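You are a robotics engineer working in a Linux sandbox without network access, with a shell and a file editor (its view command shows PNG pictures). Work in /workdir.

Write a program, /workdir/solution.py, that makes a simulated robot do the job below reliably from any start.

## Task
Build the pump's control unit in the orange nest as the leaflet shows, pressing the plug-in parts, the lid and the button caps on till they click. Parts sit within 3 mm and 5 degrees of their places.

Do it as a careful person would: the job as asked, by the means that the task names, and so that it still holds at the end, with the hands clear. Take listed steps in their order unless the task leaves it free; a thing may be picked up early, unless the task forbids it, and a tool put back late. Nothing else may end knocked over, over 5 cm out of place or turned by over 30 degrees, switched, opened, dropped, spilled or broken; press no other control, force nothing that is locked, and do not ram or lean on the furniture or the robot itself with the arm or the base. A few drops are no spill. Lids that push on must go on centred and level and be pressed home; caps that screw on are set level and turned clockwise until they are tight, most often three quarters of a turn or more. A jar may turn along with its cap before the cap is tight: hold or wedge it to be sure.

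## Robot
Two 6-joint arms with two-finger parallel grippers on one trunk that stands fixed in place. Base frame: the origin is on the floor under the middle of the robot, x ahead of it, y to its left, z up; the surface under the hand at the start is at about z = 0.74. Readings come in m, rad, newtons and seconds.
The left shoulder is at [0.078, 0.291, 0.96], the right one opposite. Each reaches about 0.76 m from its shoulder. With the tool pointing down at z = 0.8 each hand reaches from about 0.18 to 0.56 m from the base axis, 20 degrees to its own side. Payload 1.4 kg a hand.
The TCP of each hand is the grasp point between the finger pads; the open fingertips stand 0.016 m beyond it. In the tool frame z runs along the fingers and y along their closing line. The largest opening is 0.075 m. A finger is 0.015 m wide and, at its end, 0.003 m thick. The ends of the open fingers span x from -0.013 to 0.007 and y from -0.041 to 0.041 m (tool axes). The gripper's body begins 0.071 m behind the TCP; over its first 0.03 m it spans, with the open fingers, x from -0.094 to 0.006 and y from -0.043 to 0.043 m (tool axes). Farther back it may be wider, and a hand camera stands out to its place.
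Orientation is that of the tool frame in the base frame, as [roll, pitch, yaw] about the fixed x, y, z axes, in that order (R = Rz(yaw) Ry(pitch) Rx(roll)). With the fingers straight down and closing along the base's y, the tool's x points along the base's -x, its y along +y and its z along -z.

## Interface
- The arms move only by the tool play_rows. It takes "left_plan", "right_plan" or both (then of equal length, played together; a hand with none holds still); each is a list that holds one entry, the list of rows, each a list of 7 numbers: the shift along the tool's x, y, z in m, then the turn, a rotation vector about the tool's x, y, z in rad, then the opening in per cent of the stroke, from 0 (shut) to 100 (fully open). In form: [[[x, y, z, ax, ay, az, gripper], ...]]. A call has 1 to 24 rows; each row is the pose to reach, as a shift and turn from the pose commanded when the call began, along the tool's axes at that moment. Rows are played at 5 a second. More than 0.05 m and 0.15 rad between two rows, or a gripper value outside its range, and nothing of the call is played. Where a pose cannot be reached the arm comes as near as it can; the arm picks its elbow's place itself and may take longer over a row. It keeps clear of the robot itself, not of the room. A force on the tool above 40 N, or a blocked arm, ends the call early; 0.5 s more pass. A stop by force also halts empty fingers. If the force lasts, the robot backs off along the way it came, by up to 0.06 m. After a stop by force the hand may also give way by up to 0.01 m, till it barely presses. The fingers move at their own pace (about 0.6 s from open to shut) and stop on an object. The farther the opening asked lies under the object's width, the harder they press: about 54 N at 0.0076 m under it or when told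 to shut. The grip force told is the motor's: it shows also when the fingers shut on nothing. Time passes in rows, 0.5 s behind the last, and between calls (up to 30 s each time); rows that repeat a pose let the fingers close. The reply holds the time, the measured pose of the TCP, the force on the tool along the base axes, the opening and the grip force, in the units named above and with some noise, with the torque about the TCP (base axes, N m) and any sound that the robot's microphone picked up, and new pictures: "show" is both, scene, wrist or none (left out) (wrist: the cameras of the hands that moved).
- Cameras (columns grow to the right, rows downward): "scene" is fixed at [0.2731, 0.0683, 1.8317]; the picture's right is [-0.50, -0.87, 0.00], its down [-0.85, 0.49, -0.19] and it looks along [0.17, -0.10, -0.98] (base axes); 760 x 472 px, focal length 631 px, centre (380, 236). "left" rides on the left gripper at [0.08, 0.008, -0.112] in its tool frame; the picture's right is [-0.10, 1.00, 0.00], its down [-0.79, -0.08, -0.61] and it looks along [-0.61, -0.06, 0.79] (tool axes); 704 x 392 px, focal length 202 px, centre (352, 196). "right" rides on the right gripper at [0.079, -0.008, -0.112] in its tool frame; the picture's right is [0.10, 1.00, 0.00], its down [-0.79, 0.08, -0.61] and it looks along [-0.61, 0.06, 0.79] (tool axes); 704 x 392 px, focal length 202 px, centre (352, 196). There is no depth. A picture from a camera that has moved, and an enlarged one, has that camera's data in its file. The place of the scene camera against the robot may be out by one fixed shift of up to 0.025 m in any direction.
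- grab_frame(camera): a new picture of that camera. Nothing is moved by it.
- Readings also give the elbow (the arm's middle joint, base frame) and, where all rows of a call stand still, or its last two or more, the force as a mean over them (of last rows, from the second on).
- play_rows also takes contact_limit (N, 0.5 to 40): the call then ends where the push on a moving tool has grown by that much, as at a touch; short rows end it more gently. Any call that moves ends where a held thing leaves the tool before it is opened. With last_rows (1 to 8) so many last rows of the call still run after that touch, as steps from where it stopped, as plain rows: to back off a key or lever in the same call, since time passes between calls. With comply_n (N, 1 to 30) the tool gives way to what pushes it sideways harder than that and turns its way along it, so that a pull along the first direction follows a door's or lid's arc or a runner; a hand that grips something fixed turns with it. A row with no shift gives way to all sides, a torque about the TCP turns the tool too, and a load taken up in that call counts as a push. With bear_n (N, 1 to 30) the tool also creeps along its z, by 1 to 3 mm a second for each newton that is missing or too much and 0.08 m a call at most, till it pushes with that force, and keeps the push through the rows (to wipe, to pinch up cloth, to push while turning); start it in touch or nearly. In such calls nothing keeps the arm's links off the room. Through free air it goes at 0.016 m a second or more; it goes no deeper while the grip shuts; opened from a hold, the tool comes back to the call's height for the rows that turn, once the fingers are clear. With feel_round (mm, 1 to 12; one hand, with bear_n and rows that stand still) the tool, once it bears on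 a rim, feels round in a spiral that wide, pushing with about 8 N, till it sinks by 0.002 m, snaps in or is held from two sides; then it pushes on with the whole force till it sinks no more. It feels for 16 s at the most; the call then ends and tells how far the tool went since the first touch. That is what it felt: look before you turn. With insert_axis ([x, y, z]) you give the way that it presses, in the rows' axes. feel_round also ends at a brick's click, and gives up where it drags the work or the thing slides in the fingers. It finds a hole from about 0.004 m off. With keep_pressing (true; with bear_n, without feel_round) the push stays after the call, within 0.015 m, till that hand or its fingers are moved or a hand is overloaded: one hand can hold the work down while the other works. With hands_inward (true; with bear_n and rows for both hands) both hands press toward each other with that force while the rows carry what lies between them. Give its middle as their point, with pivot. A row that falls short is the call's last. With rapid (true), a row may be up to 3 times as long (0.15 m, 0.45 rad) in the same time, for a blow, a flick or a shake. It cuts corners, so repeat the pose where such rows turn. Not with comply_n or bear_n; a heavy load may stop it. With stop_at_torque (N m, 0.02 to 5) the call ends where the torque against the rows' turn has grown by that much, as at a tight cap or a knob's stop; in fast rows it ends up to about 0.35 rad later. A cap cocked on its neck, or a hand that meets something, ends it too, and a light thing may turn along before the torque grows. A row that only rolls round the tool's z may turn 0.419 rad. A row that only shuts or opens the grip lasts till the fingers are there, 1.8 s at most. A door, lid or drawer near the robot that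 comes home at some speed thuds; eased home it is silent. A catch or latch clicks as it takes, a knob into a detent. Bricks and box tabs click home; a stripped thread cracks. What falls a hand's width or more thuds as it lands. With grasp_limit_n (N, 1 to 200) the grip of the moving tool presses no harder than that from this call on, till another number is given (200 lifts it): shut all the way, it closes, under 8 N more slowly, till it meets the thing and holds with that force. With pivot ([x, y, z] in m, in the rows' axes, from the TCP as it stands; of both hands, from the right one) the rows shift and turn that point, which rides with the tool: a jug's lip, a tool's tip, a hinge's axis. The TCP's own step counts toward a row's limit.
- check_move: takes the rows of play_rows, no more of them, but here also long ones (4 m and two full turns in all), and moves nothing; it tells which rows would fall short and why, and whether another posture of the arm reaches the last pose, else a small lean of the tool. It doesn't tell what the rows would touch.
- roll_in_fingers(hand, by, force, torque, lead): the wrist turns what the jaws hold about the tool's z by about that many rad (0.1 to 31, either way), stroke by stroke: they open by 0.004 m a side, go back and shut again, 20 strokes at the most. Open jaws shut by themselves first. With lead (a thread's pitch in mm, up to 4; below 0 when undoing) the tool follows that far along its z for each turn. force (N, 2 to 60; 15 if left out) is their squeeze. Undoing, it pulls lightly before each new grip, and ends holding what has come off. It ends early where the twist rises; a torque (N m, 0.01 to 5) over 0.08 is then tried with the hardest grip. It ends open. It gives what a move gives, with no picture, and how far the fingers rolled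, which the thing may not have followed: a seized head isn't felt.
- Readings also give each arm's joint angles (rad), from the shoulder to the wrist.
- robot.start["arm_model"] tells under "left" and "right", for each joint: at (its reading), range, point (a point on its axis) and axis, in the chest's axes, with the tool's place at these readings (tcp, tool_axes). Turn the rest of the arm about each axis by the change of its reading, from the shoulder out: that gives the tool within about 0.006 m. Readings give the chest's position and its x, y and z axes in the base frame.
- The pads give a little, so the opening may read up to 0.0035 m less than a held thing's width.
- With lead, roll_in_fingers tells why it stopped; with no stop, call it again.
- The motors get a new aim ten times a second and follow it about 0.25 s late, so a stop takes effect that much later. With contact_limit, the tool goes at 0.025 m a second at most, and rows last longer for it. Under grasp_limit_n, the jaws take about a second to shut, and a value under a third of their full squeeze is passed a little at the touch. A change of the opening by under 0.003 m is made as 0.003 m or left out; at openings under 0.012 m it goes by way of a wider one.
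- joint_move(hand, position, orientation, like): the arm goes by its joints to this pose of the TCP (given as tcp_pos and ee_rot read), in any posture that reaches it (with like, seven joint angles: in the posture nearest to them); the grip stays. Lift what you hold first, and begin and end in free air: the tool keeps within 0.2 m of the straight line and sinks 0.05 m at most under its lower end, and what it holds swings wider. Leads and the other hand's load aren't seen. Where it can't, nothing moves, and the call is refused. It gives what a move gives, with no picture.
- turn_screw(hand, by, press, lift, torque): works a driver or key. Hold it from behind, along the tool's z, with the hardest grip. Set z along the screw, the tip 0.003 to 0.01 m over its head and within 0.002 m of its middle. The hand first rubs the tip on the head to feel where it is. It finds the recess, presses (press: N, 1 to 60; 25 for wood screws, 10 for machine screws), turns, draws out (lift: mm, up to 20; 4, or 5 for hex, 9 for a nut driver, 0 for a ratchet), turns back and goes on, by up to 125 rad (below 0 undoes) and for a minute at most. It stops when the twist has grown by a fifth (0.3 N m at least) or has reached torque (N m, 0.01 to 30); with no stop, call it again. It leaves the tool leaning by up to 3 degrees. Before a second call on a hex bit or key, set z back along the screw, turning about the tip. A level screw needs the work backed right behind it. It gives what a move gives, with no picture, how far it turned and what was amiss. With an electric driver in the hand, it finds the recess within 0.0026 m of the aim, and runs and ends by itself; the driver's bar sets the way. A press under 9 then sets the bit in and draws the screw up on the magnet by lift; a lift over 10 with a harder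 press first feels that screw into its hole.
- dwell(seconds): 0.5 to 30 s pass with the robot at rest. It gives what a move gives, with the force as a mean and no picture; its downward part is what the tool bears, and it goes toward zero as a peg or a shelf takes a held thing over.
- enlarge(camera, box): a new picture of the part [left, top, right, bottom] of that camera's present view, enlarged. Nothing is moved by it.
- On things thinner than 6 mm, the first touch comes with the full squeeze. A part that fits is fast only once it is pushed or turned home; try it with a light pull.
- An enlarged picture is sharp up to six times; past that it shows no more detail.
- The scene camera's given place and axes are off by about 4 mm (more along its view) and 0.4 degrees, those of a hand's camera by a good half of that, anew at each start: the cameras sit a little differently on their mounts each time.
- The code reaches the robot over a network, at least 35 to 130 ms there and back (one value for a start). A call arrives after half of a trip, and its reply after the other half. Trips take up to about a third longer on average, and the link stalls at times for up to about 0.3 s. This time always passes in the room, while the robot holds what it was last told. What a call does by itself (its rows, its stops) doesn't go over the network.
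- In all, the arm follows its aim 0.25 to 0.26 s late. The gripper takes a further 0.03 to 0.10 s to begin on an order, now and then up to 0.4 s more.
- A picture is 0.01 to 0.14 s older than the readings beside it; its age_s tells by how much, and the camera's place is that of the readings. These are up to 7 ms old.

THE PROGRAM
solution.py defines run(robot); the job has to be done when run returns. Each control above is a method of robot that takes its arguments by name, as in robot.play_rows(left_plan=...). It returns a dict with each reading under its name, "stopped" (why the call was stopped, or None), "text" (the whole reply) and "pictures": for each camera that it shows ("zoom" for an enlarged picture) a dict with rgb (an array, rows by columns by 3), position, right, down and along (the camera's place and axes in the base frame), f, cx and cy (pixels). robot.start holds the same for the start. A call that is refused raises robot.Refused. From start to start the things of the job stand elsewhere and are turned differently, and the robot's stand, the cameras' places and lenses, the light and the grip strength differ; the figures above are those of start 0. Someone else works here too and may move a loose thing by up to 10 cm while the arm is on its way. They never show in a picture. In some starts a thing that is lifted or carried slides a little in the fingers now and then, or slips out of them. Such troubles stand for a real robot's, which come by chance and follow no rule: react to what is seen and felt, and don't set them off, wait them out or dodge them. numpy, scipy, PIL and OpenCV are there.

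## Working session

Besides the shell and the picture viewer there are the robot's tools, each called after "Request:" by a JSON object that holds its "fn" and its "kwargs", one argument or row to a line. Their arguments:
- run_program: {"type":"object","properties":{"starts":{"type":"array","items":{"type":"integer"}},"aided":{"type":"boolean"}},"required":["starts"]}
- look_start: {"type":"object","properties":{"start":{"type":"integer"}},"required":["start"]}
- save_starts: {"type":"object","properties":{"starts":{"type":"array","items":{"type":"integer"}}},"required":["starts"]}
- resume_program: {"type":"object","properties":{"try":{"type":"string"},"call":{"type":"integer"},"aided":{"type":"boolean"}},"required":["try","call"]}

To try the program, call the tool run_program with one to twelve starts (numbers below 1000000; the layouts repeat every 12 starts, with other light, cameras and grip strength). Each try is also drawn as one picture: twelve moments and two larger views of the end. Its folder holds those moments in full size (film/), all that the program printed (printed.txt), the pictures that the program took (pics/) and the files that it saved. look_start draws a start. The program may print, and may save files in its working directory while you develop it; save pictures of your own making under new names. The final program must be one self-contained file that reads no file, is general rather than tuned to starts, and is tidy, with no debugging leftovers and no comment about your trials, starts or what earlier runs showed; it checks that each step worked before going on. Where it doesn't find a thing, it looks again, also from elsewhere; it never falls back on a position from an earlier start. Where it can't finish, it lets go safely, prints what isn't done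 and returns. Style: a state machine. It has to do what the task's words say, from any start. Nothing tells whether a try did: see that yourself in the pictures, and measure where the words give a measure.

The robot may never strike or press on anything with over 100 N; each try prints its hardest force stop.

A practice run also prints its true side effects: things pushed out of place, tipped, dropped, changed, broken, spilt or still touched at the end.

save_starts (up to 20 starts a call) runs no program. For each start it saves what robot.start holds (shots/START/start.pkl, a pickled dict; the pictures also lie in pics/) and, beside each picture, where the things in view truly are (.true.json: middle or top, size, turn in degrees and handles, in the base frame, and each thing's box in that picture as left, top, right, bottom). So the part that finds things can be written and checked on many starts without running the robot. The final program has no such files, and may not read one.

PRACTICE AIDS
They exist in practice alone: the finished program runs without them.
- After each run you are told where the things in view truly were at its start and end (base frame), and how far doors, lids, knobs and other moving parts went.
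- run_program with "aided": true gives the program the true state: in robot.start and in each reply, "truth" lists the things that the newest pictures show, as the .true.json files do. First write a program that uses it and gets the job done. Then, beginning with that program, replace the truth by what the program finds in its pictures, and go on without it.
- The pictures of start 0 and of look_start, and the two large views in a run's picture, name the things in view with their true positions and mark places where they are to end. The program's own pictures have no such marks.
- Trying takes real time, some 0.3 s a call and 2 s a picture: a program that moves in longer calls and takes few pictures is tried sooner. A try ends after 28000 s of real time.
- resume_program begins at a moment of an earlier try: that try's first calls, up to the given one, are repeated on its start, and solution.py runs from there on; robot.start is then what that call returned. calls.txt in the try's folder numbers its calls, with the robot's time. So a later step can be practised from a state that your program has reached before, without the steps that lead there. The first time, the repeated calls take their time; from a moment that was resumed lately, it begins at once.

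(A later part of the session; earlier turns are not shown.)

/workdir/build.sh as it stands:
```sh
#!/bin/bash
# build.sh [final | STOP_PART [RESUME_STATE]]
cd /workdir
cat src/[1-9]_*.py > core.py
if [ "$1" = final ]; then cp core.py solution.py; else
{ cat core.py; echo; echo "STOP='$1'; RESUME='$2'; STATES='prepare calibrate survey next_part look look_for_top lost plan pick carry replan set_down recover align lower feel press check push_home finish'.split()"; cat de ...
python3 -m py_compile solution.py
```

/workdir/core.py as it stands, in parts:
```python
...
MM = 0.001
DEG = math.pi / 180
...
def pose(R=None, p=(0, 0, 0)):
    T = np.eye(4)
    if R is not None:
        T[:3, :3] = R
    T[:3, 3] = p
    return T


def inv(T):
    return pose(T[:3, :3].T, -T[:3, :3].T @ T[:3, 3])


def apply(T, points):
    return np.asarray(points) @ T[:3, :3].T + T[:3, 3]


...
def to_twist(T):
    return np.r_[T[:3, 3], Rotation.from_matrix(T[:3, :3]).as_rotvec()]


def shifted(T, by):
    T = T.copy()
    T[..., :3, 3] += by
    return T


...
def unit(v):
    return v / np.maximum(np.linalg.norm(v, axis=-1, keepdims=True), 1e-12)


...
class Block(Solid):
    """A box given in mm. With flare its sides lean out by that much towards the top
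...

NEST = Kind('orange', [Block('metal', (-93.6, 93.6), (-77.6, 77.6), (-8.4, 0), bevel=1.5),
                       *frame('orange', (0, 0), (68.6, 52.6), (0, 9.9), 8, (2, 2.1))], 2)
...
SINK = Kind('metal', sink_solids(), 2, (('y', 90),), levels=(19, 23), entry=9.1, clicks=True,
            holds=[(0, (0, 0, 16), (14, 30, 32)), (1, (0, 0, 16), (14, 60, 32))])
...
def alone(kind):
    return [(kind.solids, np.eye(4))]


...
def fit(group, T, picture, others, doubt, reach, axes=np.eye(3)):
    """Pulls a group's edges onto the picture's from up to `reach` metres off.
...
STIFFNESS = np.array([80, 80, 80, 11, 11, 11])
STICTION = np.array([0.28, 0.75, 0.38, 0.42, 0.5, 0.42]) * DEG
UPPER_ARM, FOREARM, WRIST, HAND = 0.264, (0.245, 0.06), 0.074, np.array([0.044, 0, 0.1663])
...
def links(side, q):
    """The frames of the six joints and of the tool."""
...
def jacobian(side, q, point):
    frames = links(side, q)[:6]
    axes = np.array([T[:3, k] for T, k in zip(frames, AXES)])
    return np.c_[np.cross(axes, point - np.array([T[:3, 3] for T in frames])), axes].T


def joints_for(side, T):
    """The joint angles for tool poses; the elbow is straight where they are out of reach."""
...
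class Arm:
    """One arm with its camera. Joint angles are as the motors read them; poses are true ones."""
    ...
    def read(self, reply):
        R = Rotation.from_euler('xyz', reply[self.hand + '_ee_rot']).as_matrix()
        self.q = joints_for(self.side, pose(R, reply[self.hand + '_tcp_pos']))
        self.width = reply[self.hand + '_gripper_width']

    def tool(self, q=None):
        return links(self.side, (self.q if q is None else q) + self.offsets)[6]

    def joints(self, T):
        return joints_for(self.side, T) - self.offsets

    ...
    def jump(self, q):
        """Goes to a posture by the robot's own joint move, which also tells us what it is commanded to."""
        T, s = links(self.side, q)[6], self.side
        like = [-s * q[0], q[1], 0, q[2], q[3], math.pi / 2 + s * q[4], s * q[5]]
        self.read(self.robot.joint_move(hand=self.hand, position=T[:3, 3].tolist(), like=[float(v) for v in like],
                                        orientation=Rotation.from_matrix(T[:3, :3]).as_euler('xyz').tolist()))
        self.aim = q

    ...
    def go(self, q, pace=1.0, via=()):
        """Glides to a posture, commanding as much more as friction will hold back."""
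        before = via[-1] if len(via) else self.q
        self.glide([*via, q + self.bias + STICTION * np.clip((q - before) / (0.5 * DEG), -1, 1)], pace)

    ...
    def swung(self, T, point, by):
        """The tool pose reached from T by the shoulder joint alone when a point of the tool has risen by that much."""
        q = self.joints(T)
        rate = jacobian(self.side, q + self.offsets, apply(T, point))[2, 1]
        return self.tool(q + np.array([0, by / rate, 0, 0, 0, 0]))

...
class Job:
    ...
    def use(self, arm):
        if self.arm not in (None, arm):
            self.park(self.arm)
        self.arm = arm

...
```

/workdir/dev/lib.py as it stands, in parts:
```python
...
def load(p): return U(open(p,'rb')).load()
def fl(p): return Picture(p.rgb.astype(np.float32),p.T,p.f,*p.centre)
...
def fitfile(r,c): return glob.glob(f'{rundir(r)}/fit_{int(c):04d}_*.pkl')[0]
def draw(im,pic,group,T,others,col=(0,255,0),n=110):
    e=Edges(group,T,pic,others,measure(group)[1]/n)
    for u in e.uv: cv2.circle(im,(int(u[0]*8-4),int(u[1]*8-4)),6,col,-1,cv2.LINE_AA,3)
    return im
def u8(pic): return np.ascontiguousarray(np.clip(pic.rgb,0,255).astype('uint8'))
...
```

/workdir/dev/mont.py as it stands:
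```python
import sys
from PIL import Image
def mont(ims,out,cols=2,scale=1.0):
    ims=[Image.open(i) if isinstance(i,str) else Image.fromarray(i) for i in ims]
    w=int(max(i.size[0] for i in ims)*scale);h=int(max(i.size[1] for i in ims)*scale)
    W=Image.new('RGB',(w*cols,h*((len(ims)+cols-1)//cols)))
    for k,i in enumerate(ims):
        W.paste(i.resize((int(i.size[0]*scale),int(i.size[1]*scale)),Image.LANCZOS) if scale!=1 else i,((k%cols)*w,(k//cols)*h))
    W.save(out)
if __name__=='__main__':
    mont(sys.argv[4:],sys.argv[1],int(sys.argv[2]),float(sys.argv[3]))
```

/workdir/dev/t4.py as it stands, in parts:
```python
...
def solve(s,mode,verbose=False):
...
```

Request:
{"fn": "run_program", "kwargs": {
  "starts": [3,4],
  "aided": true
}}

```text
start 3: the program ran to its end; ended at 313 s after 127 calls; force stops 0; side effects: none; picture: runs/010_start3/film.png
truly, at the start (base frame, m): black case middle [0.29, 0.307, 0.75], turned -119.0 degrees; heat sink middle [0.477, 0.483, 0.756], turned 155.0 degrees; circuit board middle [0.569, 0.283, 0.754], turned 19.0 degrees; capacitor middle [0.632, -0.285, 0.75], turned -42.0 degrees; relay middle [0.475, -0.034, 0.746], turned 90.0 degrees; fuse carrier middle [0.438, -0.117, 0.746], turned 101.0 degrees; number display middle [0.35, -0.125, 0.749], turned -70.0 degrees; blue lid middle [0.608, -0.159, 0.763], turned -88.0 degrees; red button cap middle [0.405, 0.037, 0.746], turned -48.0 degrees; yellow button cap middle [0.467, -0.226, 0.746], turned -51.0 degrees; white button cap middle [0.591, -0.411, 0.746], turned -83.0 degrees; white button cap middle [0.518, -0.258, 0.746], turned 23.0 degrees
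truly, at the end (base frame, m): black case middle [0.29, 0.307, 0.75], turned -119.0 degrees; heat sink middle [0.477, 0.483, 0.756], turned 155.0 degrees; circuit board middle [0.569, 0.283, 0.754], turned 19.0 degrees; capacitor middle [0.632, -0.285, 0.75], turned -42.0 degrees; relay middle [0.475, -0.034, 0.746], turned 90.0 degrees; fuse carrier middle [0.438, -0.117, 0.746], turned 101.0 degrees; number display middle [0.35, -0.125, 0.749], turned -70.0 degrees; blue lid middle [0.608, -0.159, 0.763], turned -88.0 degrees; red button cap middle [0.405, 0.037, 0.746], turned -48.0 degrees; yellow button cap middle [0.467, -0.226, 0.746], turned -51.0 degrees; white button cap middle [0.591, -0.411, 0.746], turned -83.0 degrees; white button cap middle [0.518, -0.258, 0.746], turned 23.0 degrees; leaflet middle [0.825, 0.128, 0.873], turned -91.0 degrees
ramp6 + [0.26 0.69 0.5  0.42 0.18 0.45] - [0.21 0.51 0.71 0.39 0.35 0.5 ] sd [0.1  0.08 0.2  0.16 0.1  0.11]
step1.5 + [0.43 0.57 0.42 0.32 0.31 0.31] - [0.36 0.62 0.67 0.28 0.38 0.37] sd [0.14 0.21 0.32 0.32 0.14 0.17]
step2.2 + [0.42 1.03 0.36 0.28 0.25 0.46] - [0.4  1.08 1.14 0.72 0.29 0.45] sd [0.11 0.22 0.35 0.18 0.16 0.18]
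ramp16 + [0.3  0.71 0.41 0.4  0.24 0.48] - [0.26 0.54 0.48 0.12 0.31 0.43] sd [0.05 0.15 0.17 0.16 0.13 0.08]
expo + [0.27 0.8  0.39 0.36 0.21 0.49] - [0.2  0.76 0.51 0.26 0.4  0.42] sd [0.08 0.21 0.31 0.22 0.14 0.12]
two + [0.27 0.96 0.52 0.47 0.34 0.34] - [0.2  0.9  0.95 0.56 0.42 0.54] sd [0.11 0.18 0.38 0.16 0.14 0.11]
dither + [ 0.02  0.08 -0.12  0.02 -0.08 -0.05] - [ 0.04 -0.1  -0.07 -0.15 -0.08 -0.06] sd [0.06 0.12 0.38 0.28 0.11 0.08]
buzz + [ 0.04  0.09  0.05  0.04 -0.07 -0.02] - [-0.05 -0.13 -0.   -0.09  0.06  0.05] sd [0.06 0.16 0.24 0.17 0.07 0.05]
over + [0.04 0.74 0.05 0.11 0.01 0.08] - [0.05 0.46 0.14 0.01 0.03 0.1 ] sd [0.08 0.14 0.29 0.18 0.08 0.1 ]

start 4: the program ran to its end; ended at 323 s after 127 calls; force stops 0; side effects: none; picture: runs/010_start4/film.png
truly, at the start (base frame, m): black case middle [0.313, 0.242, 0.75], turned 16.0 degrees; heat sink middle [0.606, 0.239, 0.756], turned 101.0 degrees; circuit board middle [0.629, 0.467, 0.754], turned 95.0 degrees; capacitor middle [0.646, 0.102, 0.75], turned -117.0 degrees; relay middle [0.518, -0.284, 0.746], turned 47.0 degrees; fuse carrier middle [0.354, -0.149, 0.746], turned 55.0 degrees; number display middle [0.409, -0.018, 0.749], turned -68.0 degrees; blue lid middle [0.558, -0.066, 0.763], turned 18.0 degrees; red button cap middle [0.292, -0.01, 0.746], turned 137.0 degrees; yellow button cap middle [0.496, -0.384, 0.746], turned -41.0 degrees; white button cap middle [0.735, -0.16, 0.746], turned 19.0 degrees; white button cap middle [0.497, -0.239, 0.746], turned 20.0 degrees
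truly, at the end (base frame, m): black case middle [0.313, 0.242, 0.75], turned 16.0 degrees; heat sink middle [0.606, 0.239, 0.756], turned 101.0 degrees; circuit board middle [0.629, 0.467, 0.754], turned 95.0 degrees; capacitor middle [0.646, 0.102, 0.75], turned -117.0 degrees; relay middle [0.518, -0.284, 0.746], turned 47.0 degrees; fuse carrier middle [0.354, -0.149, 0.746], turned 55.0 degrees; number display middle [0.409, -0.018, 0.749], turned -68.0 degrees; blue lid middle [0.558, -0.066, 0.763], turned 18.0 degrees; red button cap middle [0.292, -0.01, 0.746], turned 137.0 degrees; yellow button cap middle [0.496, -0.384, 0.746], turned -41.0 degrees; white button cap middle [0.735, -0.16, 0.746], turned 19.0 degrees; white button cap middle [0.497, -0.239, 0.746], turned 20.0 degrees; leaflet middle [0.809, 0.091, 0.873], turned -95.0 degrees
ramp6 + [0.26 0.78 0.46 0.36 0.4  0.33] - [0.19 0.43 0.48 0.23 0.39 0.46] sd [0.07 0.19 0.31 0.2  0.17 0.09]
step1.5 + [0.25 0.85 0.64 0.4  0.4  0.37] - [0.26 0.3  0.46 0.36 0.42 0.33] sd [0.1  0.22 0.48 0.36 0.09 0.14]
step2.2 + [0.17 1.16 0.58 0.5  0.38 0.42] - [0.29 0.86 0.66 0.36 0.48 0.25] sd [0.21 0.18 0.37 0.37 0.19 0.18]
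ramp16 + [0.23 0.74 0.38 0.38 0.4  0.39] - [0.2  0.51 0.6  0.33 0.44 0.29] sd [0.09 0.16 0.3  0.26 0.15 0.08]
expo + [0.19 0.87 0.24 0.38 0.4  0.43] - [0.21 0.77 0.66 0.42 0.59 0.36] sd [0.1  0.18 0.29 0.2  0.18 0.13]
two + [0.18 1.08 0.68 0.72 0.38 0.3 ] - [0.26 0.8  0.34 0.14 0.5  0.37] sd [0.15 0.23 0.46 0.29 0.15 0.18]
dither + [-0.01  0.11  0.03  0.08 -0.09 -0.13] - [-0.09  0.13  0.04 -0.13  0.04  0.01] sd [0.1  0.21 0.39 0.24 0.07 0.12]
buzz + [-0.08  0.06 -0.2  -0.05 -0.02  0.01] - [-0.05 -0.06  0.18  0.01  0.08  0.05] sd [0.1  0.21 0.31 0.22 0.08 0.11]
over + [ 0.07  0.79  0.2   0.15  0.01 -0.04] - [ 0.02  0.42  0.1  -0.05  0.17 -0.04] sd [0.16 0.18 0.37 0.25 0.11 0.15]
```

```bash
cd /workdir/dev && python3 - <<'EOF'
from lib import *
import matplotlib;matplotlib.use('Agg');import matplotlib.pyplot as P
EOF
python3 - <<'EOF'
import sys;sys.path.insert(0,'/workdir/dev')
from lib import *
ims=[]
for s in (3,4):
    L=load(f'/workdir/runs/010_start{s}/log.pkl')
    names=list(dict.fromkeys(l[0] for l in L));R=[];Tt=[]
    for n in names:
        E=np.array([np.degrees(l[3]-l[1]) for l in L if l[0]==n]);t=np.array([np.degrees(l[3]) for l in L if l[0]==n])
        E[::2]-=E[::2].mean(0);E[1::2]-=E[1::2].mean(0)
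        J=jacobian(1,L[0][1],links(1,L[0][1])[6][:3,3])
        X=E@J.T*DEG*1000
        print(n,'tool sd mm',X.std(0)[:3]*1.08,'deg',X.std(0)[3:]*1.08/1000/DEG)
        R.append(E);Tt.append(t)
    R=np.concatenate(R);Tt=np.concatenate(Tt);print(np.corrcoef(R.T))
    print('lag1',[round(np.corrcoef(R[1:,j],R[:-1,j])[0,1],2) for j in range(6)],'lag2',[round(np.corrcoef(R[2:,j],R[:-2,j])[0,1],2) for j in range(6)])
    for j in (1,2,3):
        im=np.full((300,400,3),255,'uint8')
        for a,b in zip(Tt[:,j]-Tt[:,j].mean(),R[:,j]): cv2.circle(im,(int(200+a*110),int(150-b*150)),2,(0,0,0),-1)
        ims.append(im)
mont(ims,'/workdir/v/o.png',3)
EOF
```

```text
ramp6 tool sd mm [0.75 0.64 1.32] deg [0.11 0.18 0.13]
step1.5 tool sd mm [0.93 1.14 2.06] deg [0.1  0.26 0.1 ]
step2.2 tool sd mm [0.83 0.81 1.  ] deg [0.12 0.14 0.14]
ramp16 tool sd mm [0.25 0.45 0.82] deg [0.12 0.13 0.09]
expo tool sd mm [0.67 0.44 0.9 ] deg [0.12 0.13 0.13]
two tool sd mm [1.28 0.68 0.79] deg [0.12 0.17 0.13]
dither tool sd mm [0.93 0.8  1.73] deg [0.13 0.18 0.06]
buzz tool sd mm [0.89 0.6  1.28] deg [0.06 0.22 0.08]
over tool sd mm [0.81 0.63 1.14] deg [0.08 0.14 0.11]
[[ 1.   -0.02  0.18 -0.25 -0.54 -0.5 ]
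 [-0.02  1.   -0.55  0.35 -0.06 -0.04]
 [ 0.18 -0.55  1.   -0.79 -0.03 -0.11]
 [-0.25  0.35 -0.79  1.    0.07  0.17]
 [-0.54 -0.06 -0.03  0.07  1.    0.44]
 [-0.5  -0.04 -0.11  0.17  0.44  1.  ]]
lag1 [np.float64(0.21), np.float64(0.26), np.float64(0.22), np.float64(0.19), np.float64(0.14), np.float64(0.2)] lag2 [np.float64(-0.08), np.float64(-0.12), np.float64(-0.01), np.float64(0.09), np.float64(-0.2), np.float64(-0.13)]
ramp6 tool sd mm [0.83 0.55 1.6 ] deg [0.18 0.17 0.11]
step1.5 tool sd mm [1.21 0.95 1.61] deg [0.11 0.15 0.13]
step2.2 tool sd mm [0.64 1.51 1.05] deg [0.13 0.18 0.09]
ramp16 tool sd mm [0.74 0.61 1.51] deg [0.16 0.2  0.1 ]
expo tool sd mm [0.54 0.78 0.89] deg [0.14 0.14 0.13]
two tool sd mm [1.31 1.06 1.15] deg [0.13 0.14 0.11]
dither tool sd mm [0.98 0.95 1.85] deg [0.1  0.22 0.07]
buzz tool sd mm [0.96 0.64 2.02] deg [0.1  0.21 0.07]
over tool sd mm [0.98 1.2  1.08] deg [0.12 0.15 0.12]
[[ 1.   -0.14  0.01  0.01 -0.61 -0.66]
 [-0.14  1.   -0.59  0.34  0.05  0.22]
 [ 0.01 -0.59  1.   -0.83  0.1  -0.24]
 [ 0.01  0.34 -0.83  1.   -0.1   0.1 ]
 [-0.61  0.05  0.1  -0.1   1.    0.43]
 [-0.66  0.22 -0.24  0.1   0.43  1.  ]]
lag1 [np.float64(0.12), np.float64(0.04), np.float64(0.08), np.float64(0.03), np.float64(0.03), np.float64(0.06)] lag2 [np.float64(-0.18), np.float64(-0.14), np.float64(-0.16), np.float64(-0.17), np.float64(-0.17), np.float64(-0.37)]Traceback (most recent call last):
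  File "<stdin>", line 2, in <module>
ModuleNotFoundError: No module named 'matplotlib'
```

```bash
cd /workdir && cat > dev/ex7.py <<'EOF'
import pickle
def run(robot):
    np.set_printoptions(precision=2,suppress=True,linewidth=200)
    arm=Arm(robot,'left');rng=np.random.default_rng(1);LOG=[]
    def play(path,**kw):
        start=inv(links(arm.side,arm.aim)[6])
        rows=[[*to_twist(start@links(arm.side,q)[6]).tolist(),100.] for q in path]
        r=robot.play_rows(left_plan=[rows],**kw);arm.aim=path[-1]
        j=np.array(r['left_joint angles']);s=1
        return np.array([-s*j[0],j[1],j[3],j[4],s*(j[5]-np.pi/2),s*j[6]]),np.array(r['left_tcp_pos'])
    q0=np.radians([-15,40,75,45,5,15.]);T0=links(1,q0)[6]
    arm.jump(q0)
    S={'ramp6':[1.5,1.5,1.25,1,.75,.5,.25,0],'buzz':[1.2,-1.2]*3+[1,-.9,.8,-.7,.6,-.5,.4,-.3,0]}
    d=np.array([1,1,-1,1,1,1])
    for name,prof in S.items():
        for k in range(8):
            q,p=play([q0+d*a*DEG for a in prof])
            print(name,np.degrees(q-q0),(p-T0[:3,3])*1000)
    for k in range(6):
        q,p=play([q0]);print('hold',np.degrees(q-q0),(p-T0[:3,3])*1000)
    for k in range(6):
        q,p=play([q0+np.array([0,0,0,0,0,(-1)**k*2*DEG])]);print('spin',np.degrees(q-q0),(p-T0[:3,3])*1000)
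    for k in range(24):
        t=q0+np.array([0,0,0.1*k*DEG,0,0,0])
        q,p=play([t]);print('elbow',round(0.1*k,1),np.degrees(q-q0),(p-T0[:3,3])*1000)
EOF
cat core.py dev/ex7.py > solution.py
```

```text
(no output)
```

Request:
{"fn": "run_program", "kwargs": {
  "starts": [3],
  "aided": true
}}

```text
start 3: the program ran to its end; ended at 75 s after 53 calls; force stops 0; side effects: none; picture: runs/011_start3/film.png
truly, at the start (base frame, m): black case middle [0.29, 0.307, 0.75], turned -119.0 degrees; heat sink middle [0.477, 0.483, 0.756], turned 155.0 degrees; circuit board middle [0.569, 0.283, 0.754], turned 19.0 degrees; capacitor middle [0.632, -0.285, 0.75], turned -42.0 degrees; relay middle [0.475, -0.034, 0.746], turned 90.0 degrees; fuse carrier middle [0.438, -0.117, 0.746], turned 101.0 degrees; number display middle [0.35, -0.125, 0.749], turned -70.0 degrees; blue lid middle [0.608, -0.159, 0.763], turned -88.0 degrees; red button cap middle [0.405, 0.037, 0.746], turned -48.0 degrees; yellow button cap middle [0.467, -0.226, 0.746], turned -51.0 degrees; white button cap middle [0.591, -0.411, 0.746], turned -83.0 degrees; white button cap middle [0.518, -0.258, 0.746], turned 23.0 degrees
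truly, at the end (base frame, m): black case middle [0.29, 0.307, 0.75], turned -119.0 degrees; heat sink middle [0.477, 0.483, 0.756], turned 155.0 degrees; circuit board middle [0.569, 0.283, 0.754], turned 19.0 degrees; capacitor middle [0.632, -0.285, 0.75], turned -42.0 degrees; relay middle [0.475, -0.034, 0.746], turned 90.0 degrees; fuse carrier middle [0.438, -0.117, 0.746], turned 101.0 degrees; number display middle [0.35, -0.125, 0.749], turned -70.0 degrees; blue lid middle [0.608, -0.159, 0.763], turned -88.0 degrees; red button cap middle [0.405, 0.037, 0.746], turned -48.0 degrees; yellow button cap middle [0.467, -0.226, 0.746], turned -51.0 degrees; white button cap middle [0.591, -0.411, 0.746], turned -83.0 degrees; white button cap middle [0.518, -0.258, 0.746], turned 23.0 degrees; leaflet middle [0.825, 0.128, 0.873], turned -91.0 degrees
.22  0.11  0.09 -0.12  0.01] [-0.95  0.05 -1.59]
buzz [-0.01  0.22  0.29 -0.08 -0.   -0.1 ] [-1.15  0.45 -2.99]
hold [ 0.1   0.22  0.29 -0.08 -0.   -0.1 ] [-1.05  0.55 -2.79]
hold [ 0.1   0.22  0.29 -0.08 -0.   -0.1 ] [-1.05  0.55 -2.79]
hold [ 0.1   0.22  0.29 -0.08 -0.   -0.1 ] [-0.95  0.55 -2.69]
hold [ 0.1   0.22  0.29 -0.08 -0.   -0.1 ] [-0.95  0.55 -2.69]
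hold [ 0.1   0.22  0.29 -0.08 -0.   -0.1 ] [-0.95  0.55 -2.69]
hold [ 0.1   0.22  0.29 -0.08 -0.   -0.1 ] [-0.95  0.55 -2.59]
spin [-0.01  0.22  0.17 -0.08 -0.    1.39] [-0.65 -0.75 -2.19]
spin [ 0.1   0.22  0.17 -0.08 -0.12 -1.42] [-0.75  1.55 -2.19]
spin [-0.01  0.22  0.29 -0.08 -0.    1.5 ] [-1.05 -0.55 -2.59]
spin [ 0.22  0.11  0.29 -0.08 -0.12 -1.71] [-0.65  2.85 -2.29]
spin [ 0.1   0.22  0.17 -0.02 -0.    1.62] [-1.55 -0.65 -2.49]
spin [ 0.1   0.11  0.17 -0.02 -0.12 -1.48] [-1.35  1.95 -2.39]
elbow 0.0 [ 0.1   0.22  0.17 -0.02 -0.   -0.22] [-1.65  0.85 -2.49]
elbow 0.1 [ 0.1   0.22  0.17  0.09 -0.12 -0.27] [-1.55  0.95 -2.29]
elbow 0.2 [ 0.1   0.11  0.17  0.09 -0.12 -0.27] [-1.45  0.95 -2.19]
elbow 0.3 [ 0.1   0.22  0.17  0.09 -0.12 -0.27] [-1.55  1.05 -2.19]
elbow 0.4 [ 0.1   0.11  0.17  0.09 -0.12 -0.27] [-1.65  1.25 -2.39]
elbow 0.5 [-0.01  0.22  0.17  0.09 -0.   -0.27] [-1.75  0.65 -2.49]
elbow 0.6 [-0.01  0.22  0.17  0.09 -0.12 -0.27] [-1.65  0.75 -2.39]
elbow 0.7 [-0.01  0.22  0.4  -0.02 -0.   -0.27] [-1.95  0.45 -3.09]
elbow 0.8 [-0.01  0.22  0.52 -0.02 -0.   -0.27] [-2.75  0.75 -3.79]
elbow 0.9 [-0.01  0.22  0.52 -0.02 -0.   -0.27] [-2.75  0.75 -3.89]
elbow 1.0 [-0.13  0.22  0.57  0.38 -0.12 -0.22] [-4.55  0.65 -4.29]
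elbow 1.1 [-0.01  0.22  0.52  0.38 -0.   -0.22] [-4.35  1.15 -4.39]
elbow 1.2 [-0.01  0.22  0.8   0.21 -0.   -0.1 ] [-5.15  1.35 -5.49]
elbow 1.3 [-0.01  0.22  0.8   0.21 -0.   -0.22] [-5.15  1.35 -5.59]
elbow 1.4 [-0.01  0.22  1.2   0.21 -0.   -0.22] [-7.15  1.95 -7.69]
elbow 1.5 [-0.13  0.22  1.2   0.32 -0.   -0.1 ] [-7.15  1.45 -7.39]
elbow 1.6 [-0.01  0.22  1.2   0.21 -0.   -0.22] [-7.05  2.15 -7.69]
elbow 1.7 [-0.01  0.22  1.09  0.32 -0.   -0.22] [-6.95  2.15 -7.39]
elbow 1.8 [-0.01  0.22  1.09  0.32 -0.   -0.22] [-6.95  2.15 -7.49]
elbow 1.9 [-0.01  0.22  1.38  0.21 -0.12 -0.22] [-8.15  2.45 -8.39]
elbow 2.0 [-0.01  0.22  1.38  0.21 -0.   -0.22] [-8.25  1.95 -8.39]
elbow 2.1 [-0.01  0.22  1.38  0.21 -0.12 -0.22] [-8.05  2.15 -8.29]
elbow 2.2 [-0.01  0.22  1.38  0.21 -0.   -0.22] [-8.25  1.95 -8.39]
elbow 2.3 [-0.01  0.22  1.49  0.21 -0.   -0.1 ] [-8.65  2.15 -9.79]
```

```bash
cd /workdir && head -16 runs/011_start3/printed.txt
```

```text
ramp6 [ 0.22  0.62 -0.4   0.49  0.28  0.53] [ 0.05  2.25 -3.09]
ramp6 [ 0.22  0.62 -0.17  0.32  0.23  0.53] [-0.55  2.05 -4.39]
ramp6 [ 0.22  0.68 -0.17  0.32  0.4   0.53] [-0.75  2.65 -4.89]
ramp6 [ 0.27  0.68 -0.4   0.49  0.4   0.41] [-0.15  3.25 -4.09]
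ramp6 [ 0.22  0.79 -0.8   0.78  0.51  0.53] [ 0.35  2.65 -2.39]
ramp6 [ 0.22  0.79 -0.57  0.49  0.23  0.53] [-0.15  1.75 -3.29]
ramp6 [ 0.39  0.79 -0.92  0.78  0.28  0.3 ] [ 1.15  3.65 -2.39]
ramp6 [ 0.27  0.79 -0.52  0.49  0.11  0.53] [-0.15  2.85 -4.29]
buzz [ 0.22  0.22  0.4  -0.31 -0.   -0.1 ] [-0.35  1.75 -3.79]
buzz [-0.01 -0.01  0.   -0.08 -0.12  0.01] [ 0.25 -0.35 -0.29]
buzz [-0.01 -0.18  0.4  -0.31 -0.    0.01] [-0.55  0.15 -0.49]
buzz [-0.01 -0.01  0.11  0.32 -0.   -0.1 ] [-1.55  0.25 -0.49]
buzz [-0.01  0.22  0.   -0.02 -0.12  0.01] [-0.25 -0.35 -1.59]
buzz [-0.01  0.22 -0.11 -0.02 -0.    0.01] [ 0.05 -0.25 -1.39]
buzz [-0.01  0.22  0.11  0.09 -0.12  0.01] [-0.95  0.05 -1.59]
buzz [-0.01  0.22  0.29 -0.08 -0.   -0.1 ] [-1.15  0.45 -2.99]
```

```bash
cd /workdir && python3 - <<'EOF'
import re
p='src/5_arm.py';s=open(p).read()
s=s.replace("STICTION = np.array([0.28, 0.75, 0.38, 0.42, 0.5, 0.42]) * DEG","STICTION = np.array([0.24, 0.65, 0.45, 0.33, 0.32, 0.38]) * DEG")
s=s.replace('''        R = Rotation.from_euler('xyz', reply[self.hand + '_ee_rot']).as_matrix()
        self.q = joints_for(self.side, pose(R, reply[self.hand + '_tcp_pos']))
        self.width''','''        """Takes the joint angles from their own readings and from the tool's, which is finer."""
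        T = pose(Rotation.from_euler('xyz', reply[self.hand + '_ee_rot']).as_matrix(), reply[self.hand + '_tcp_pos'])
        a, s = reply[self.hand + '_joint angles'], self.side
        q = np.array([-s * a[0], a[1], a[3], a[4], s * (a[5] - math.pi / 2), s * a[6]])
        now, weight = links(s, q)[6], np.repeat([7, 1], 3)
        J = jacobian(s, q, T[:3, 3]) * weight[:, None]
        error = np.r_[T[:3, 3] - now[:3, 3], to_twist(T @ inv(now))[3:]] * weight
        self.q = q + np.linalg.solve(J.T @ J + np.eye(6), J.T @ error)
        self.width''')
open(p,'w').write(s)
p='src/3_parts.py';s=open(p).read()
s=s.replace("Block('metal', (-93.6, 93.6), (-77.6, 77.6), (-8.4, 0), bevel=1.5)","Block('metal', (-97, 97), (-77, 77), (-8.4, 0), bevel=0.5)")
open(p,'w').write(s)
EOF
./build.sh final; cat > dev/ex8.py <<'EOF'
def settle2(self, goal, point, tolerance, axes, tries, mode):
        scale = np.block([[axes.T, np.zeros((3, 3))], [np.zeros((3, 3)), np.eye(3)]])
        scale /= (np.array(tolerance) * np.repeat([MM, DEG], 3))[:, None]
        choices = np.array(list(itertools.product((0, 1), repeat=6)))[1:]
        extra = np.zeros(6)
        SC=np.array([.09,.18,.3,.2,.1,.1])*DEG
        buzz=np.array({'A':[0]*6,'B':[1]*6,'C':[1,0,0,0,1,1],'D':[1,0,0,1,1,1]}[mode])
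        for n in range(tries):
            T = self.tool()
            error = scale @ np.r_[apply(goal, point) - apply(T, point), to_twist(goal @ inv(T))[3:]]
            if error @ error < 1:
                return n
            J = scale @ jacobian(self.side, self.q + self.offsets, apply(T, point))
            steps = np.linalg.pinv(J * choices[:, None]) @ error * choices
            left = ((error - steps @ J.T) ** 2).sum(1)
            scatter = choices @ ((J * J).sum(0) * SC ** 2)
            step = steps[np.argmin(np.where(left < 0.6, left + 0.3 * scatter, 1e3 + left))]
            before, push = self.q, np.sign(step) * STICTION*(1-buzz)
            aim = before + self.bias + step + push + np.sign(step) * extra
            sw=np.sign(step)*buzz*STICTION
            self.play([aim+a*sw for a in (3,-3,2.5,-2,1.5,-1,0)] if sw.any() else [(self.aim + 3 * aim) / 4, aim])
            moved = ((self.q - before) * np.sign(step) > 0.1 * DEG)|(sw!=0)
            self.bias += 0.35 * moved * (aim - self.q - push - self.bias)
            extra = np.where(moved | (step == 0), 0, extra + 0.1 * DEG)
            LOG.append((mode,step,self.q-before))
        return tries
LOG=[]
def run(robot):
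    np.set_printoptions(precision=2,suppress=True,linewidth=200)
    arm=Arm(robot,'left');rng=np.random.default_rng(1)
    for q0 in np.radians([[-15,50,63,50,0,18.],[-20,32,98,13,8,15]]):
      T0=links(1,q0)[6];arm.jump(q0)
      for mode in 'ABCD':
        N=[]
        for k in range(6):
            arm.go(q0+rng.uniform(-2,2,6)*DEG)
            goal=shifted(T0,rng.uniform(-3,3,3)*MM);foot=np.array([0,0,0.025])
            arm.go(arm.joints(goal),0.3)
            path=unit(apply(arm.swung(goal,foot,5*MM),foot)-apply(goal,foot));across=unit(np.cross(path,(1,0,0)))
            N.append(settle2(arm,goal,foot,(0.5,0.5,2,1,1,1),np.c_[across,np.cross(path,across),path],16,mode))
        print(mode,N,np.mean(N),flush=True)
    for mode in 'ABCD':
        S,D=np.degrees([l[1] for l in LOG if l[0]==mode]),np.degrees([l[2] for l in LOG if l[0]==mode])
        m=S!=0
        print(mode,'n',m.sum(0),'over',((D-S)*np.sign(S)).sum(0)/m.sum(0),'rms',np.sqrt((((D-S)*m)**2).sum(0)/m.sum(0)),'idle rms',np.sqrt(((D*~m)**2).sum(0)/(~m).sum(0)))
EOF
cat core.py dev/ex8.py > solution.py
```

```text
(no output)
```

Request:
{"fn": "run_program", "kwargs": {
  "starts": [3,4],
  "aided": true
}}

```text
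start 3: the program ran to its end; ended at 652 s after 404 calls; force stops 0; side effects: none; picture: runs/012_start3/film.png
truly, at the start (base frame, m): black case middle [0.29, 0.307, 0.75], turned -119.0 degrees; heat sink middle [0.477, 0.483, 0.756], turned 155.0 degrees; circuit board middle [0.569, 0.283, 0.754], turned 19.0 degrees; capacitor middle [0.632, -0.285, 0.75], turned -42.0 degrees; relay middle [0.475, -0.034, 0.746], turned 90.0 degrees; fuse carrier middle [0.438, -0.117, 0.746], turned 101.0 degrees; number display middle [0.35, -0.125, 0.749], turned -70.0 degrees; blue lid middle [0.608, -0.159, 0.763], turned -88.0 degrees; red button cap middle [0.405, 0.037, 0.746], turned -48.0 degrees; yellow button cap middle [0.467, -0.226, 0.746], turned -51.0 degrees; white button cap middle [0.591, -0.411, 0.746], turned -83.0 degrees; white button cap middle [0.518, -0.258, 0.746], turned 23.0 degrees
truly, at the end (base frame, m): black case middle [0.29, 0.307, 0.75], turned -119.0 degrees; heat sink middle [0.477, 0.483, 0.756], turned 155.0 degrees; circuit board middle [0.569, 0.283, 0.754], turned 19.0 degrees; capacitor middle [0.632, -0.285, 0.75], turned -42.0 degrees; relay middle [0.475, -0.034, 0.746], turned 90.0 degrees; fuse carrier middle [0.438, -0.117, 0.746], turned 101.0 degrees; number display middle [0.35, -0.125, 0.749], turned -70.0 degrees; blue lid middle [0.608, -0.159, 0.763], turned -88.0 degrees; red button cap middle [0.405, 0.037, 0.746], turned -48.0 degrees; yellow button cap middle [0.467, -0.226, 0.746], turned -51.0 degrees; white button cap middle [0.591, -0.411, 0.746], turned -83.0 degrees; white button cap middle [0.518, -0.258, 0.746], turned 23.0 degrees; leaflet middle [0.825, 0.128,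 0.873], turned -91.0 degrees
A [6, 1, 8, 6, 10, 16] 7.833333333333333
B [9, 4, 7, 2, 13, 1] 6.0
C [15, 16, 16, 1, 3, 3] 9.0
D [5, 1, 10, 0, 11, 16] 7.166666666666667
A [13, 7, 9, 3, 5, 16] 8.833333333333334
B [8, 1, 4, 3, 2, 12] 5.0
C [5, 2, 2, 10, 2, 7] 4.666666666666667
D [7, 4, 2, 0, 2, 0] 2.5
solution.py:1689: RuntimeWarning: invalid value encountered in divide
  print(mode,'n',m.sum(0),'over',((D-S)*np.sign(S)).sum(0)/m.sum(0),'rms',np.sqrt((((D-S)*m)**2).sum(0)/m.sum(0)),'idle rms',np.sqrt(((D*~m)**2).sum(0)/(~m).sum(0)))
A n [ 3 43  0 72 65 62] over [-0.07 -0.11   nan  0.02  0.03  0.04] rms [0.08 0.18  nan 0.24 0.15 0.11] idle rms [0.06 0.04 0.14 0.12 0.08 0.04]
B n [ 5 42  1 46 50 49] over [-0.05  0.05  0.1  -0.02 -0.02  0.03] rms [0.06 0.15 0.1  0.2  0.11 0.09] idle rms [0.07 0.03 0.22 0.17 0.05 0.05]
C n [ 6 44  5 72 46 55] over [-0.06 -0.03 -0.05  0.05 -0.   -0.03] rms [0.09 0.13 0.22 0.24 0.11 0.1 ] idle rms [0.06 0.03 0.23 0.34 0.04 0.03]
D n [ 4 32  4 39 33 40] over [-0.01  0.01 -0.06 -0.02  0.01 -0.01] rms [0.1  0.12 0.29 0.18 0.1  0.1 ] idle rms [0.06 0.04 0.23 0.13 0.05 0.04]

start 4: the program crashed; ended at 143 s after 96 calls; force stops 0; side effects: none; picture: runs/012_start4/film.png
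truly, at the start (base frame, m): black case middle [0.313, 0.242, 0.75], turned 16.0 degrees; heat sink middle [0.606, 0.239, 0.756], turned 101.0 degrees; circuit board middle [0.629, 0.467, 0.754], turned 95.0 degrees; capacitor middle [0.646, 0.102, 0.75], turned -117.0 degrees; relay middle [0.518, -0.284, 0.746], turned 47.0 degrees; fuse carrier middle [0.354, -0.149, 0.746], turned 55.0 degrees; number display middle [0.409, -0.018, 0.749], turned -68.0 degrees; blue lid middle [0.558, -0.066, 0.763], turned 18.0 degrees; red button cap middle [0.292, -0.01, 0.746], turned 137.0 degrees; yellow button cap middle [0.496, -0.384, 0.746], turned -41.0 degrees; white button cap middle [0.735, -0.16, 0.746], turned 19.0 degrees; white button cap middle [0.497, -0.239, 0.746], turned 20.0 degrees
truly, at the end (base frame, m): black case middle [0.313, 0.242, 0.75], turned 16.0 degrees; heat sink middle [0.606, 0.239, 0.756], turned 101.0 degrees; circuit board middle [0.629, 0.467, 0.754], turned 95.0 degrees; capacitor middle [0.646, 0.102, 0.75], turned -117.0 degrees; relay middle [0.518, -0.284, 0.746], turned 47.0 degrees; fuse carrier middle [0.354, -0.149, 0.746], turned 55.0 degrees; number display middle [0.409, -0.018, 0.749], turned -68.0 degrees; blue lid middle [0.558, -0.066, 0.763], turned 18.0 degrees; red button cap middle [0.292, -0.01, 0.746], turned 137.0 degrees; yellow button cap middle [0.496, -0.384, 0.746], turned -41.0 degrees; white button cap middle [0.735, -0.16, 0.746], turned 19.0 degrees; white button cap middle [0.497, -0.239, 0.746], turned 20.0 degrees; leaflet middle [0.809, 0.091, 0.873], turned -95.0 degrees
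A [16, 12, 5, 8, 2, 1] 7.333333333333333
Traceback (most recent call last):
  File "solution.py", line 1684, in run
    N.append(settle2(arm,goal,foot,(0.5,0.5,2,1,1,1),np.c_[across,np.cross(path,across),path],16,mode))
             ~~~~~~~^^^^^^^^^^^^^^^^^^^^^^^^^^^^^^^^^^^^^^^^^^^^^^^^^^^^^^^^^^^^^^^^^^^^^^^^^^^^^^^^^^
  File "solution.py", line 1665, in settle2
    self.play([aim+a*sw for a in (3,-3,2.5,-2,1.5,-1,0)] if sw.any() else [(self.aim + 3 * aim) / 4, aim])
    ~~~~~~~~~^^^^^^^^^^^^^^^^^^^^^^^^^^^^^^^^^^^^^^^^^^^^^^^^^^^^^^^^^^^^^^^^^^^^^^^^^^^^^^^^^^^^^^^^^^^^^
  File "solution.py", line 829, in play
    reply = self.robot.play_rows(**{self.hand + '_plan': [rows]})
Refused: row 2 steps farther than a row can; nothing moved
```

```bash
cd /workdir && python3 dev/lib.py 009_start3 w54 w56 w58 w60 w63 w66 2>&1 | tail -3; ls runs/009_start3 | grep wide | head -20 | tr '\n' ' '
```

```text
wide_0000.pkl wide_0004.pkl wide_0006.pkl wide_0008.pkl wide_0010.pkl wide_0012.pkl wide_0014.pkl wide_0035.pkl wide_0054.pkl wide_0056.pkl wide_0058.pkl wide_0060.pkl wide_0063.pkl wide_0066.pkl wide_0144.pkl wide_0147.pkl wide_0152.pkl wide_0155.pkl wide_0158.pkl wide_0161.pkl 
```

View /workdir/v/o.png

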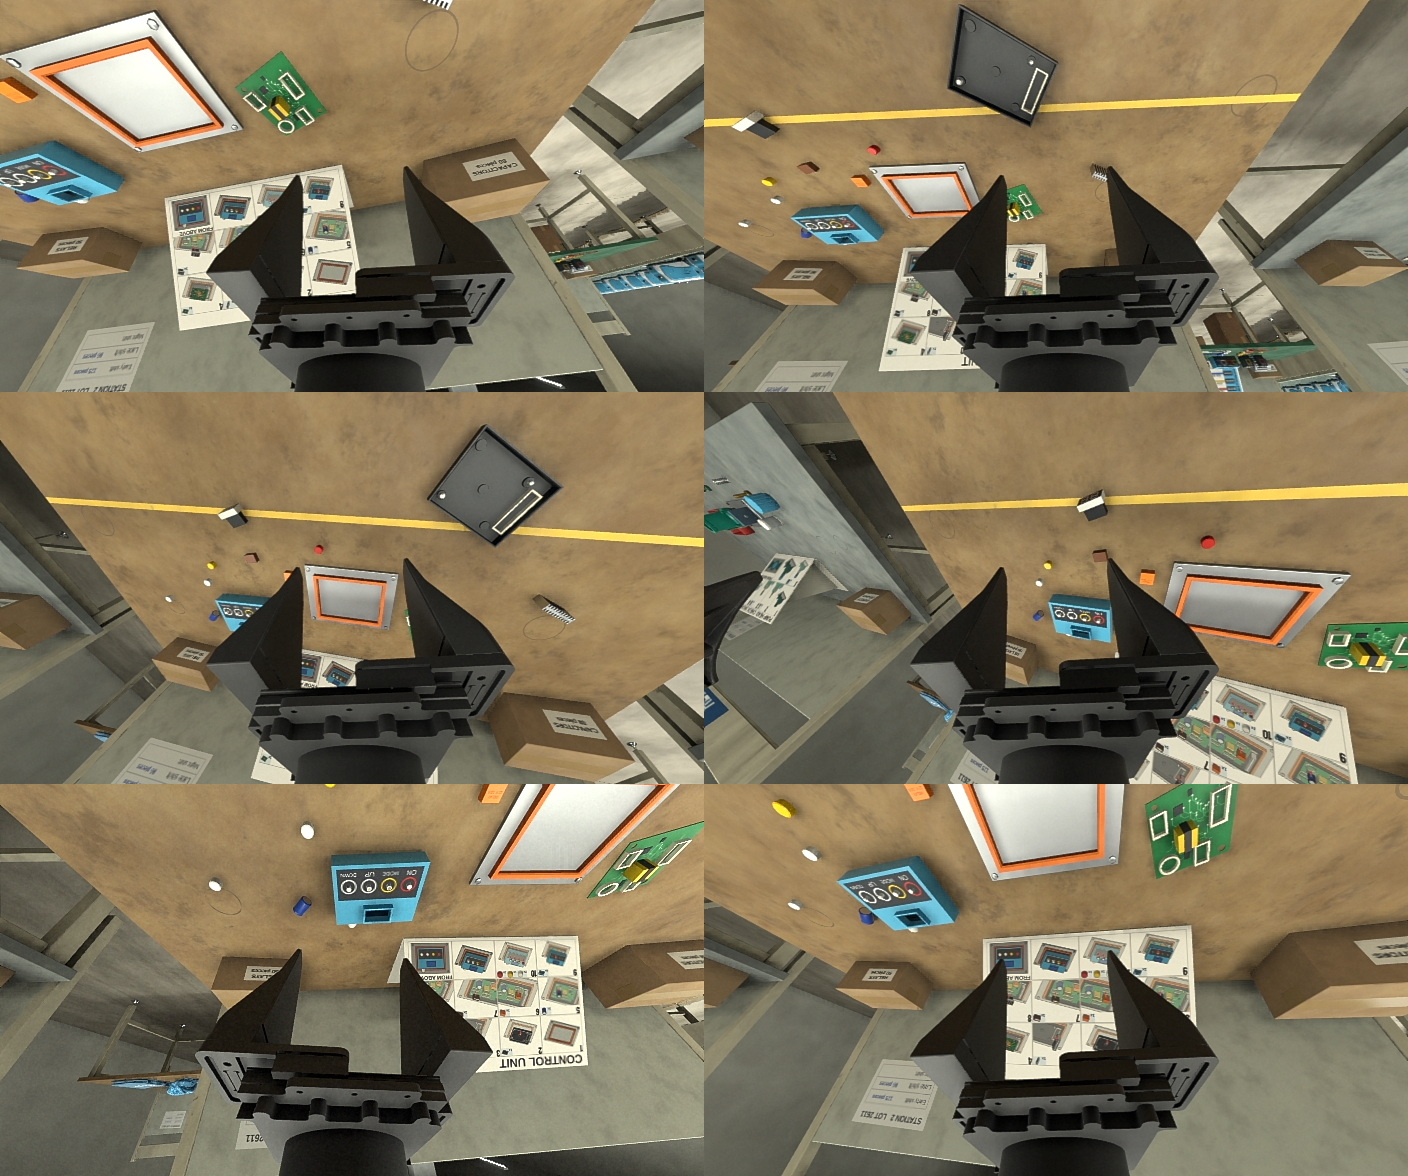

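```bash
cd /workdir
cd dev && cat > t10.py <<'EOF'
from lib import *
ims=[]
for r,c in (('009_start0',108),('009_start0',147),('009_start0',160),('009_start0',168),('009_start3',183),('009_start3',180)):
    pic,fs=load(fitfile(r,c));pic=fl(pic);f=max([f for f in fs if len(f[0])==1 and len(f[0][0][0])==12],key=lambda f:f[6][1])
    R=[fit(alone(SINK),f[6][0]@pose(None,(0,k*0.0058,0)),pic,f[2],f[3],3*MM,f[5]) for k in (-2,-1,0,1,2)]
    print(c,[round(x[1],2) for x in R],[to_twist(inv(f[6][0])@x[0])[1]*1000//1 for x in R])
    ims.append(draw(u8(pic),pic,alone(SINK),max(R,key=lambda x:x[1])[0],f[2]))
mont(ims,'/workdir/v/o.png')
EOF
python3 t10.py
```

```text
108 [np.float64(0.54), np.float64(0.56), np.float64(0.49), np.float64(0.39), np.float64(0.35)] [np.float64(-11.0), np.float64(-6.0), np.float64(0.0), np.float64(6.0), np.float64(12.0)]
147 [np.float64(0.53), np.float64(0.54), np.float64(0.56), np.float64(0.49), np.float64(0.39)] [np.float64(-11.0), np.float64(-6.0), np.float64(0.0), np.float64(6.0), np.float64(12.0)]
160 [np.float64(0.51), np.float64(0.53), np.float64(0.56), np.float64(0.49), np.float64(0.45)] [np.float64(-11.0), np.float64(-5.0), np.float64(0.0), np.float64(6.0), np.float64(12.0)]
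168 [np.float64(0.53), np.float64(0.49), np.float64(0.42), np.float64(0.37), np.float64(0.36)] [np.float64(-3.0), np.float64(-3.0), np.float64(-2.0), np.float64(-2.0), np.float64(0.0)]
183 [np.float64(0.34), np.float64(0.38), np.float64(0.46), np.float64(0.39), np.float64(0.36)] [np.float64(-11.0), np.float64(-6.0), np.float64(0.0), np.float64(6.0), np.float64(11.0)]
180 [np.float64(0.59), np.float64(0.67), np.float64(0.78), np.float64(0.67), np.float64(0.59)] [np.float64(-11.0), np.float64(-5.0), np.float64(-1.0), np.float64(5.0), np.float64(12.0)]
```

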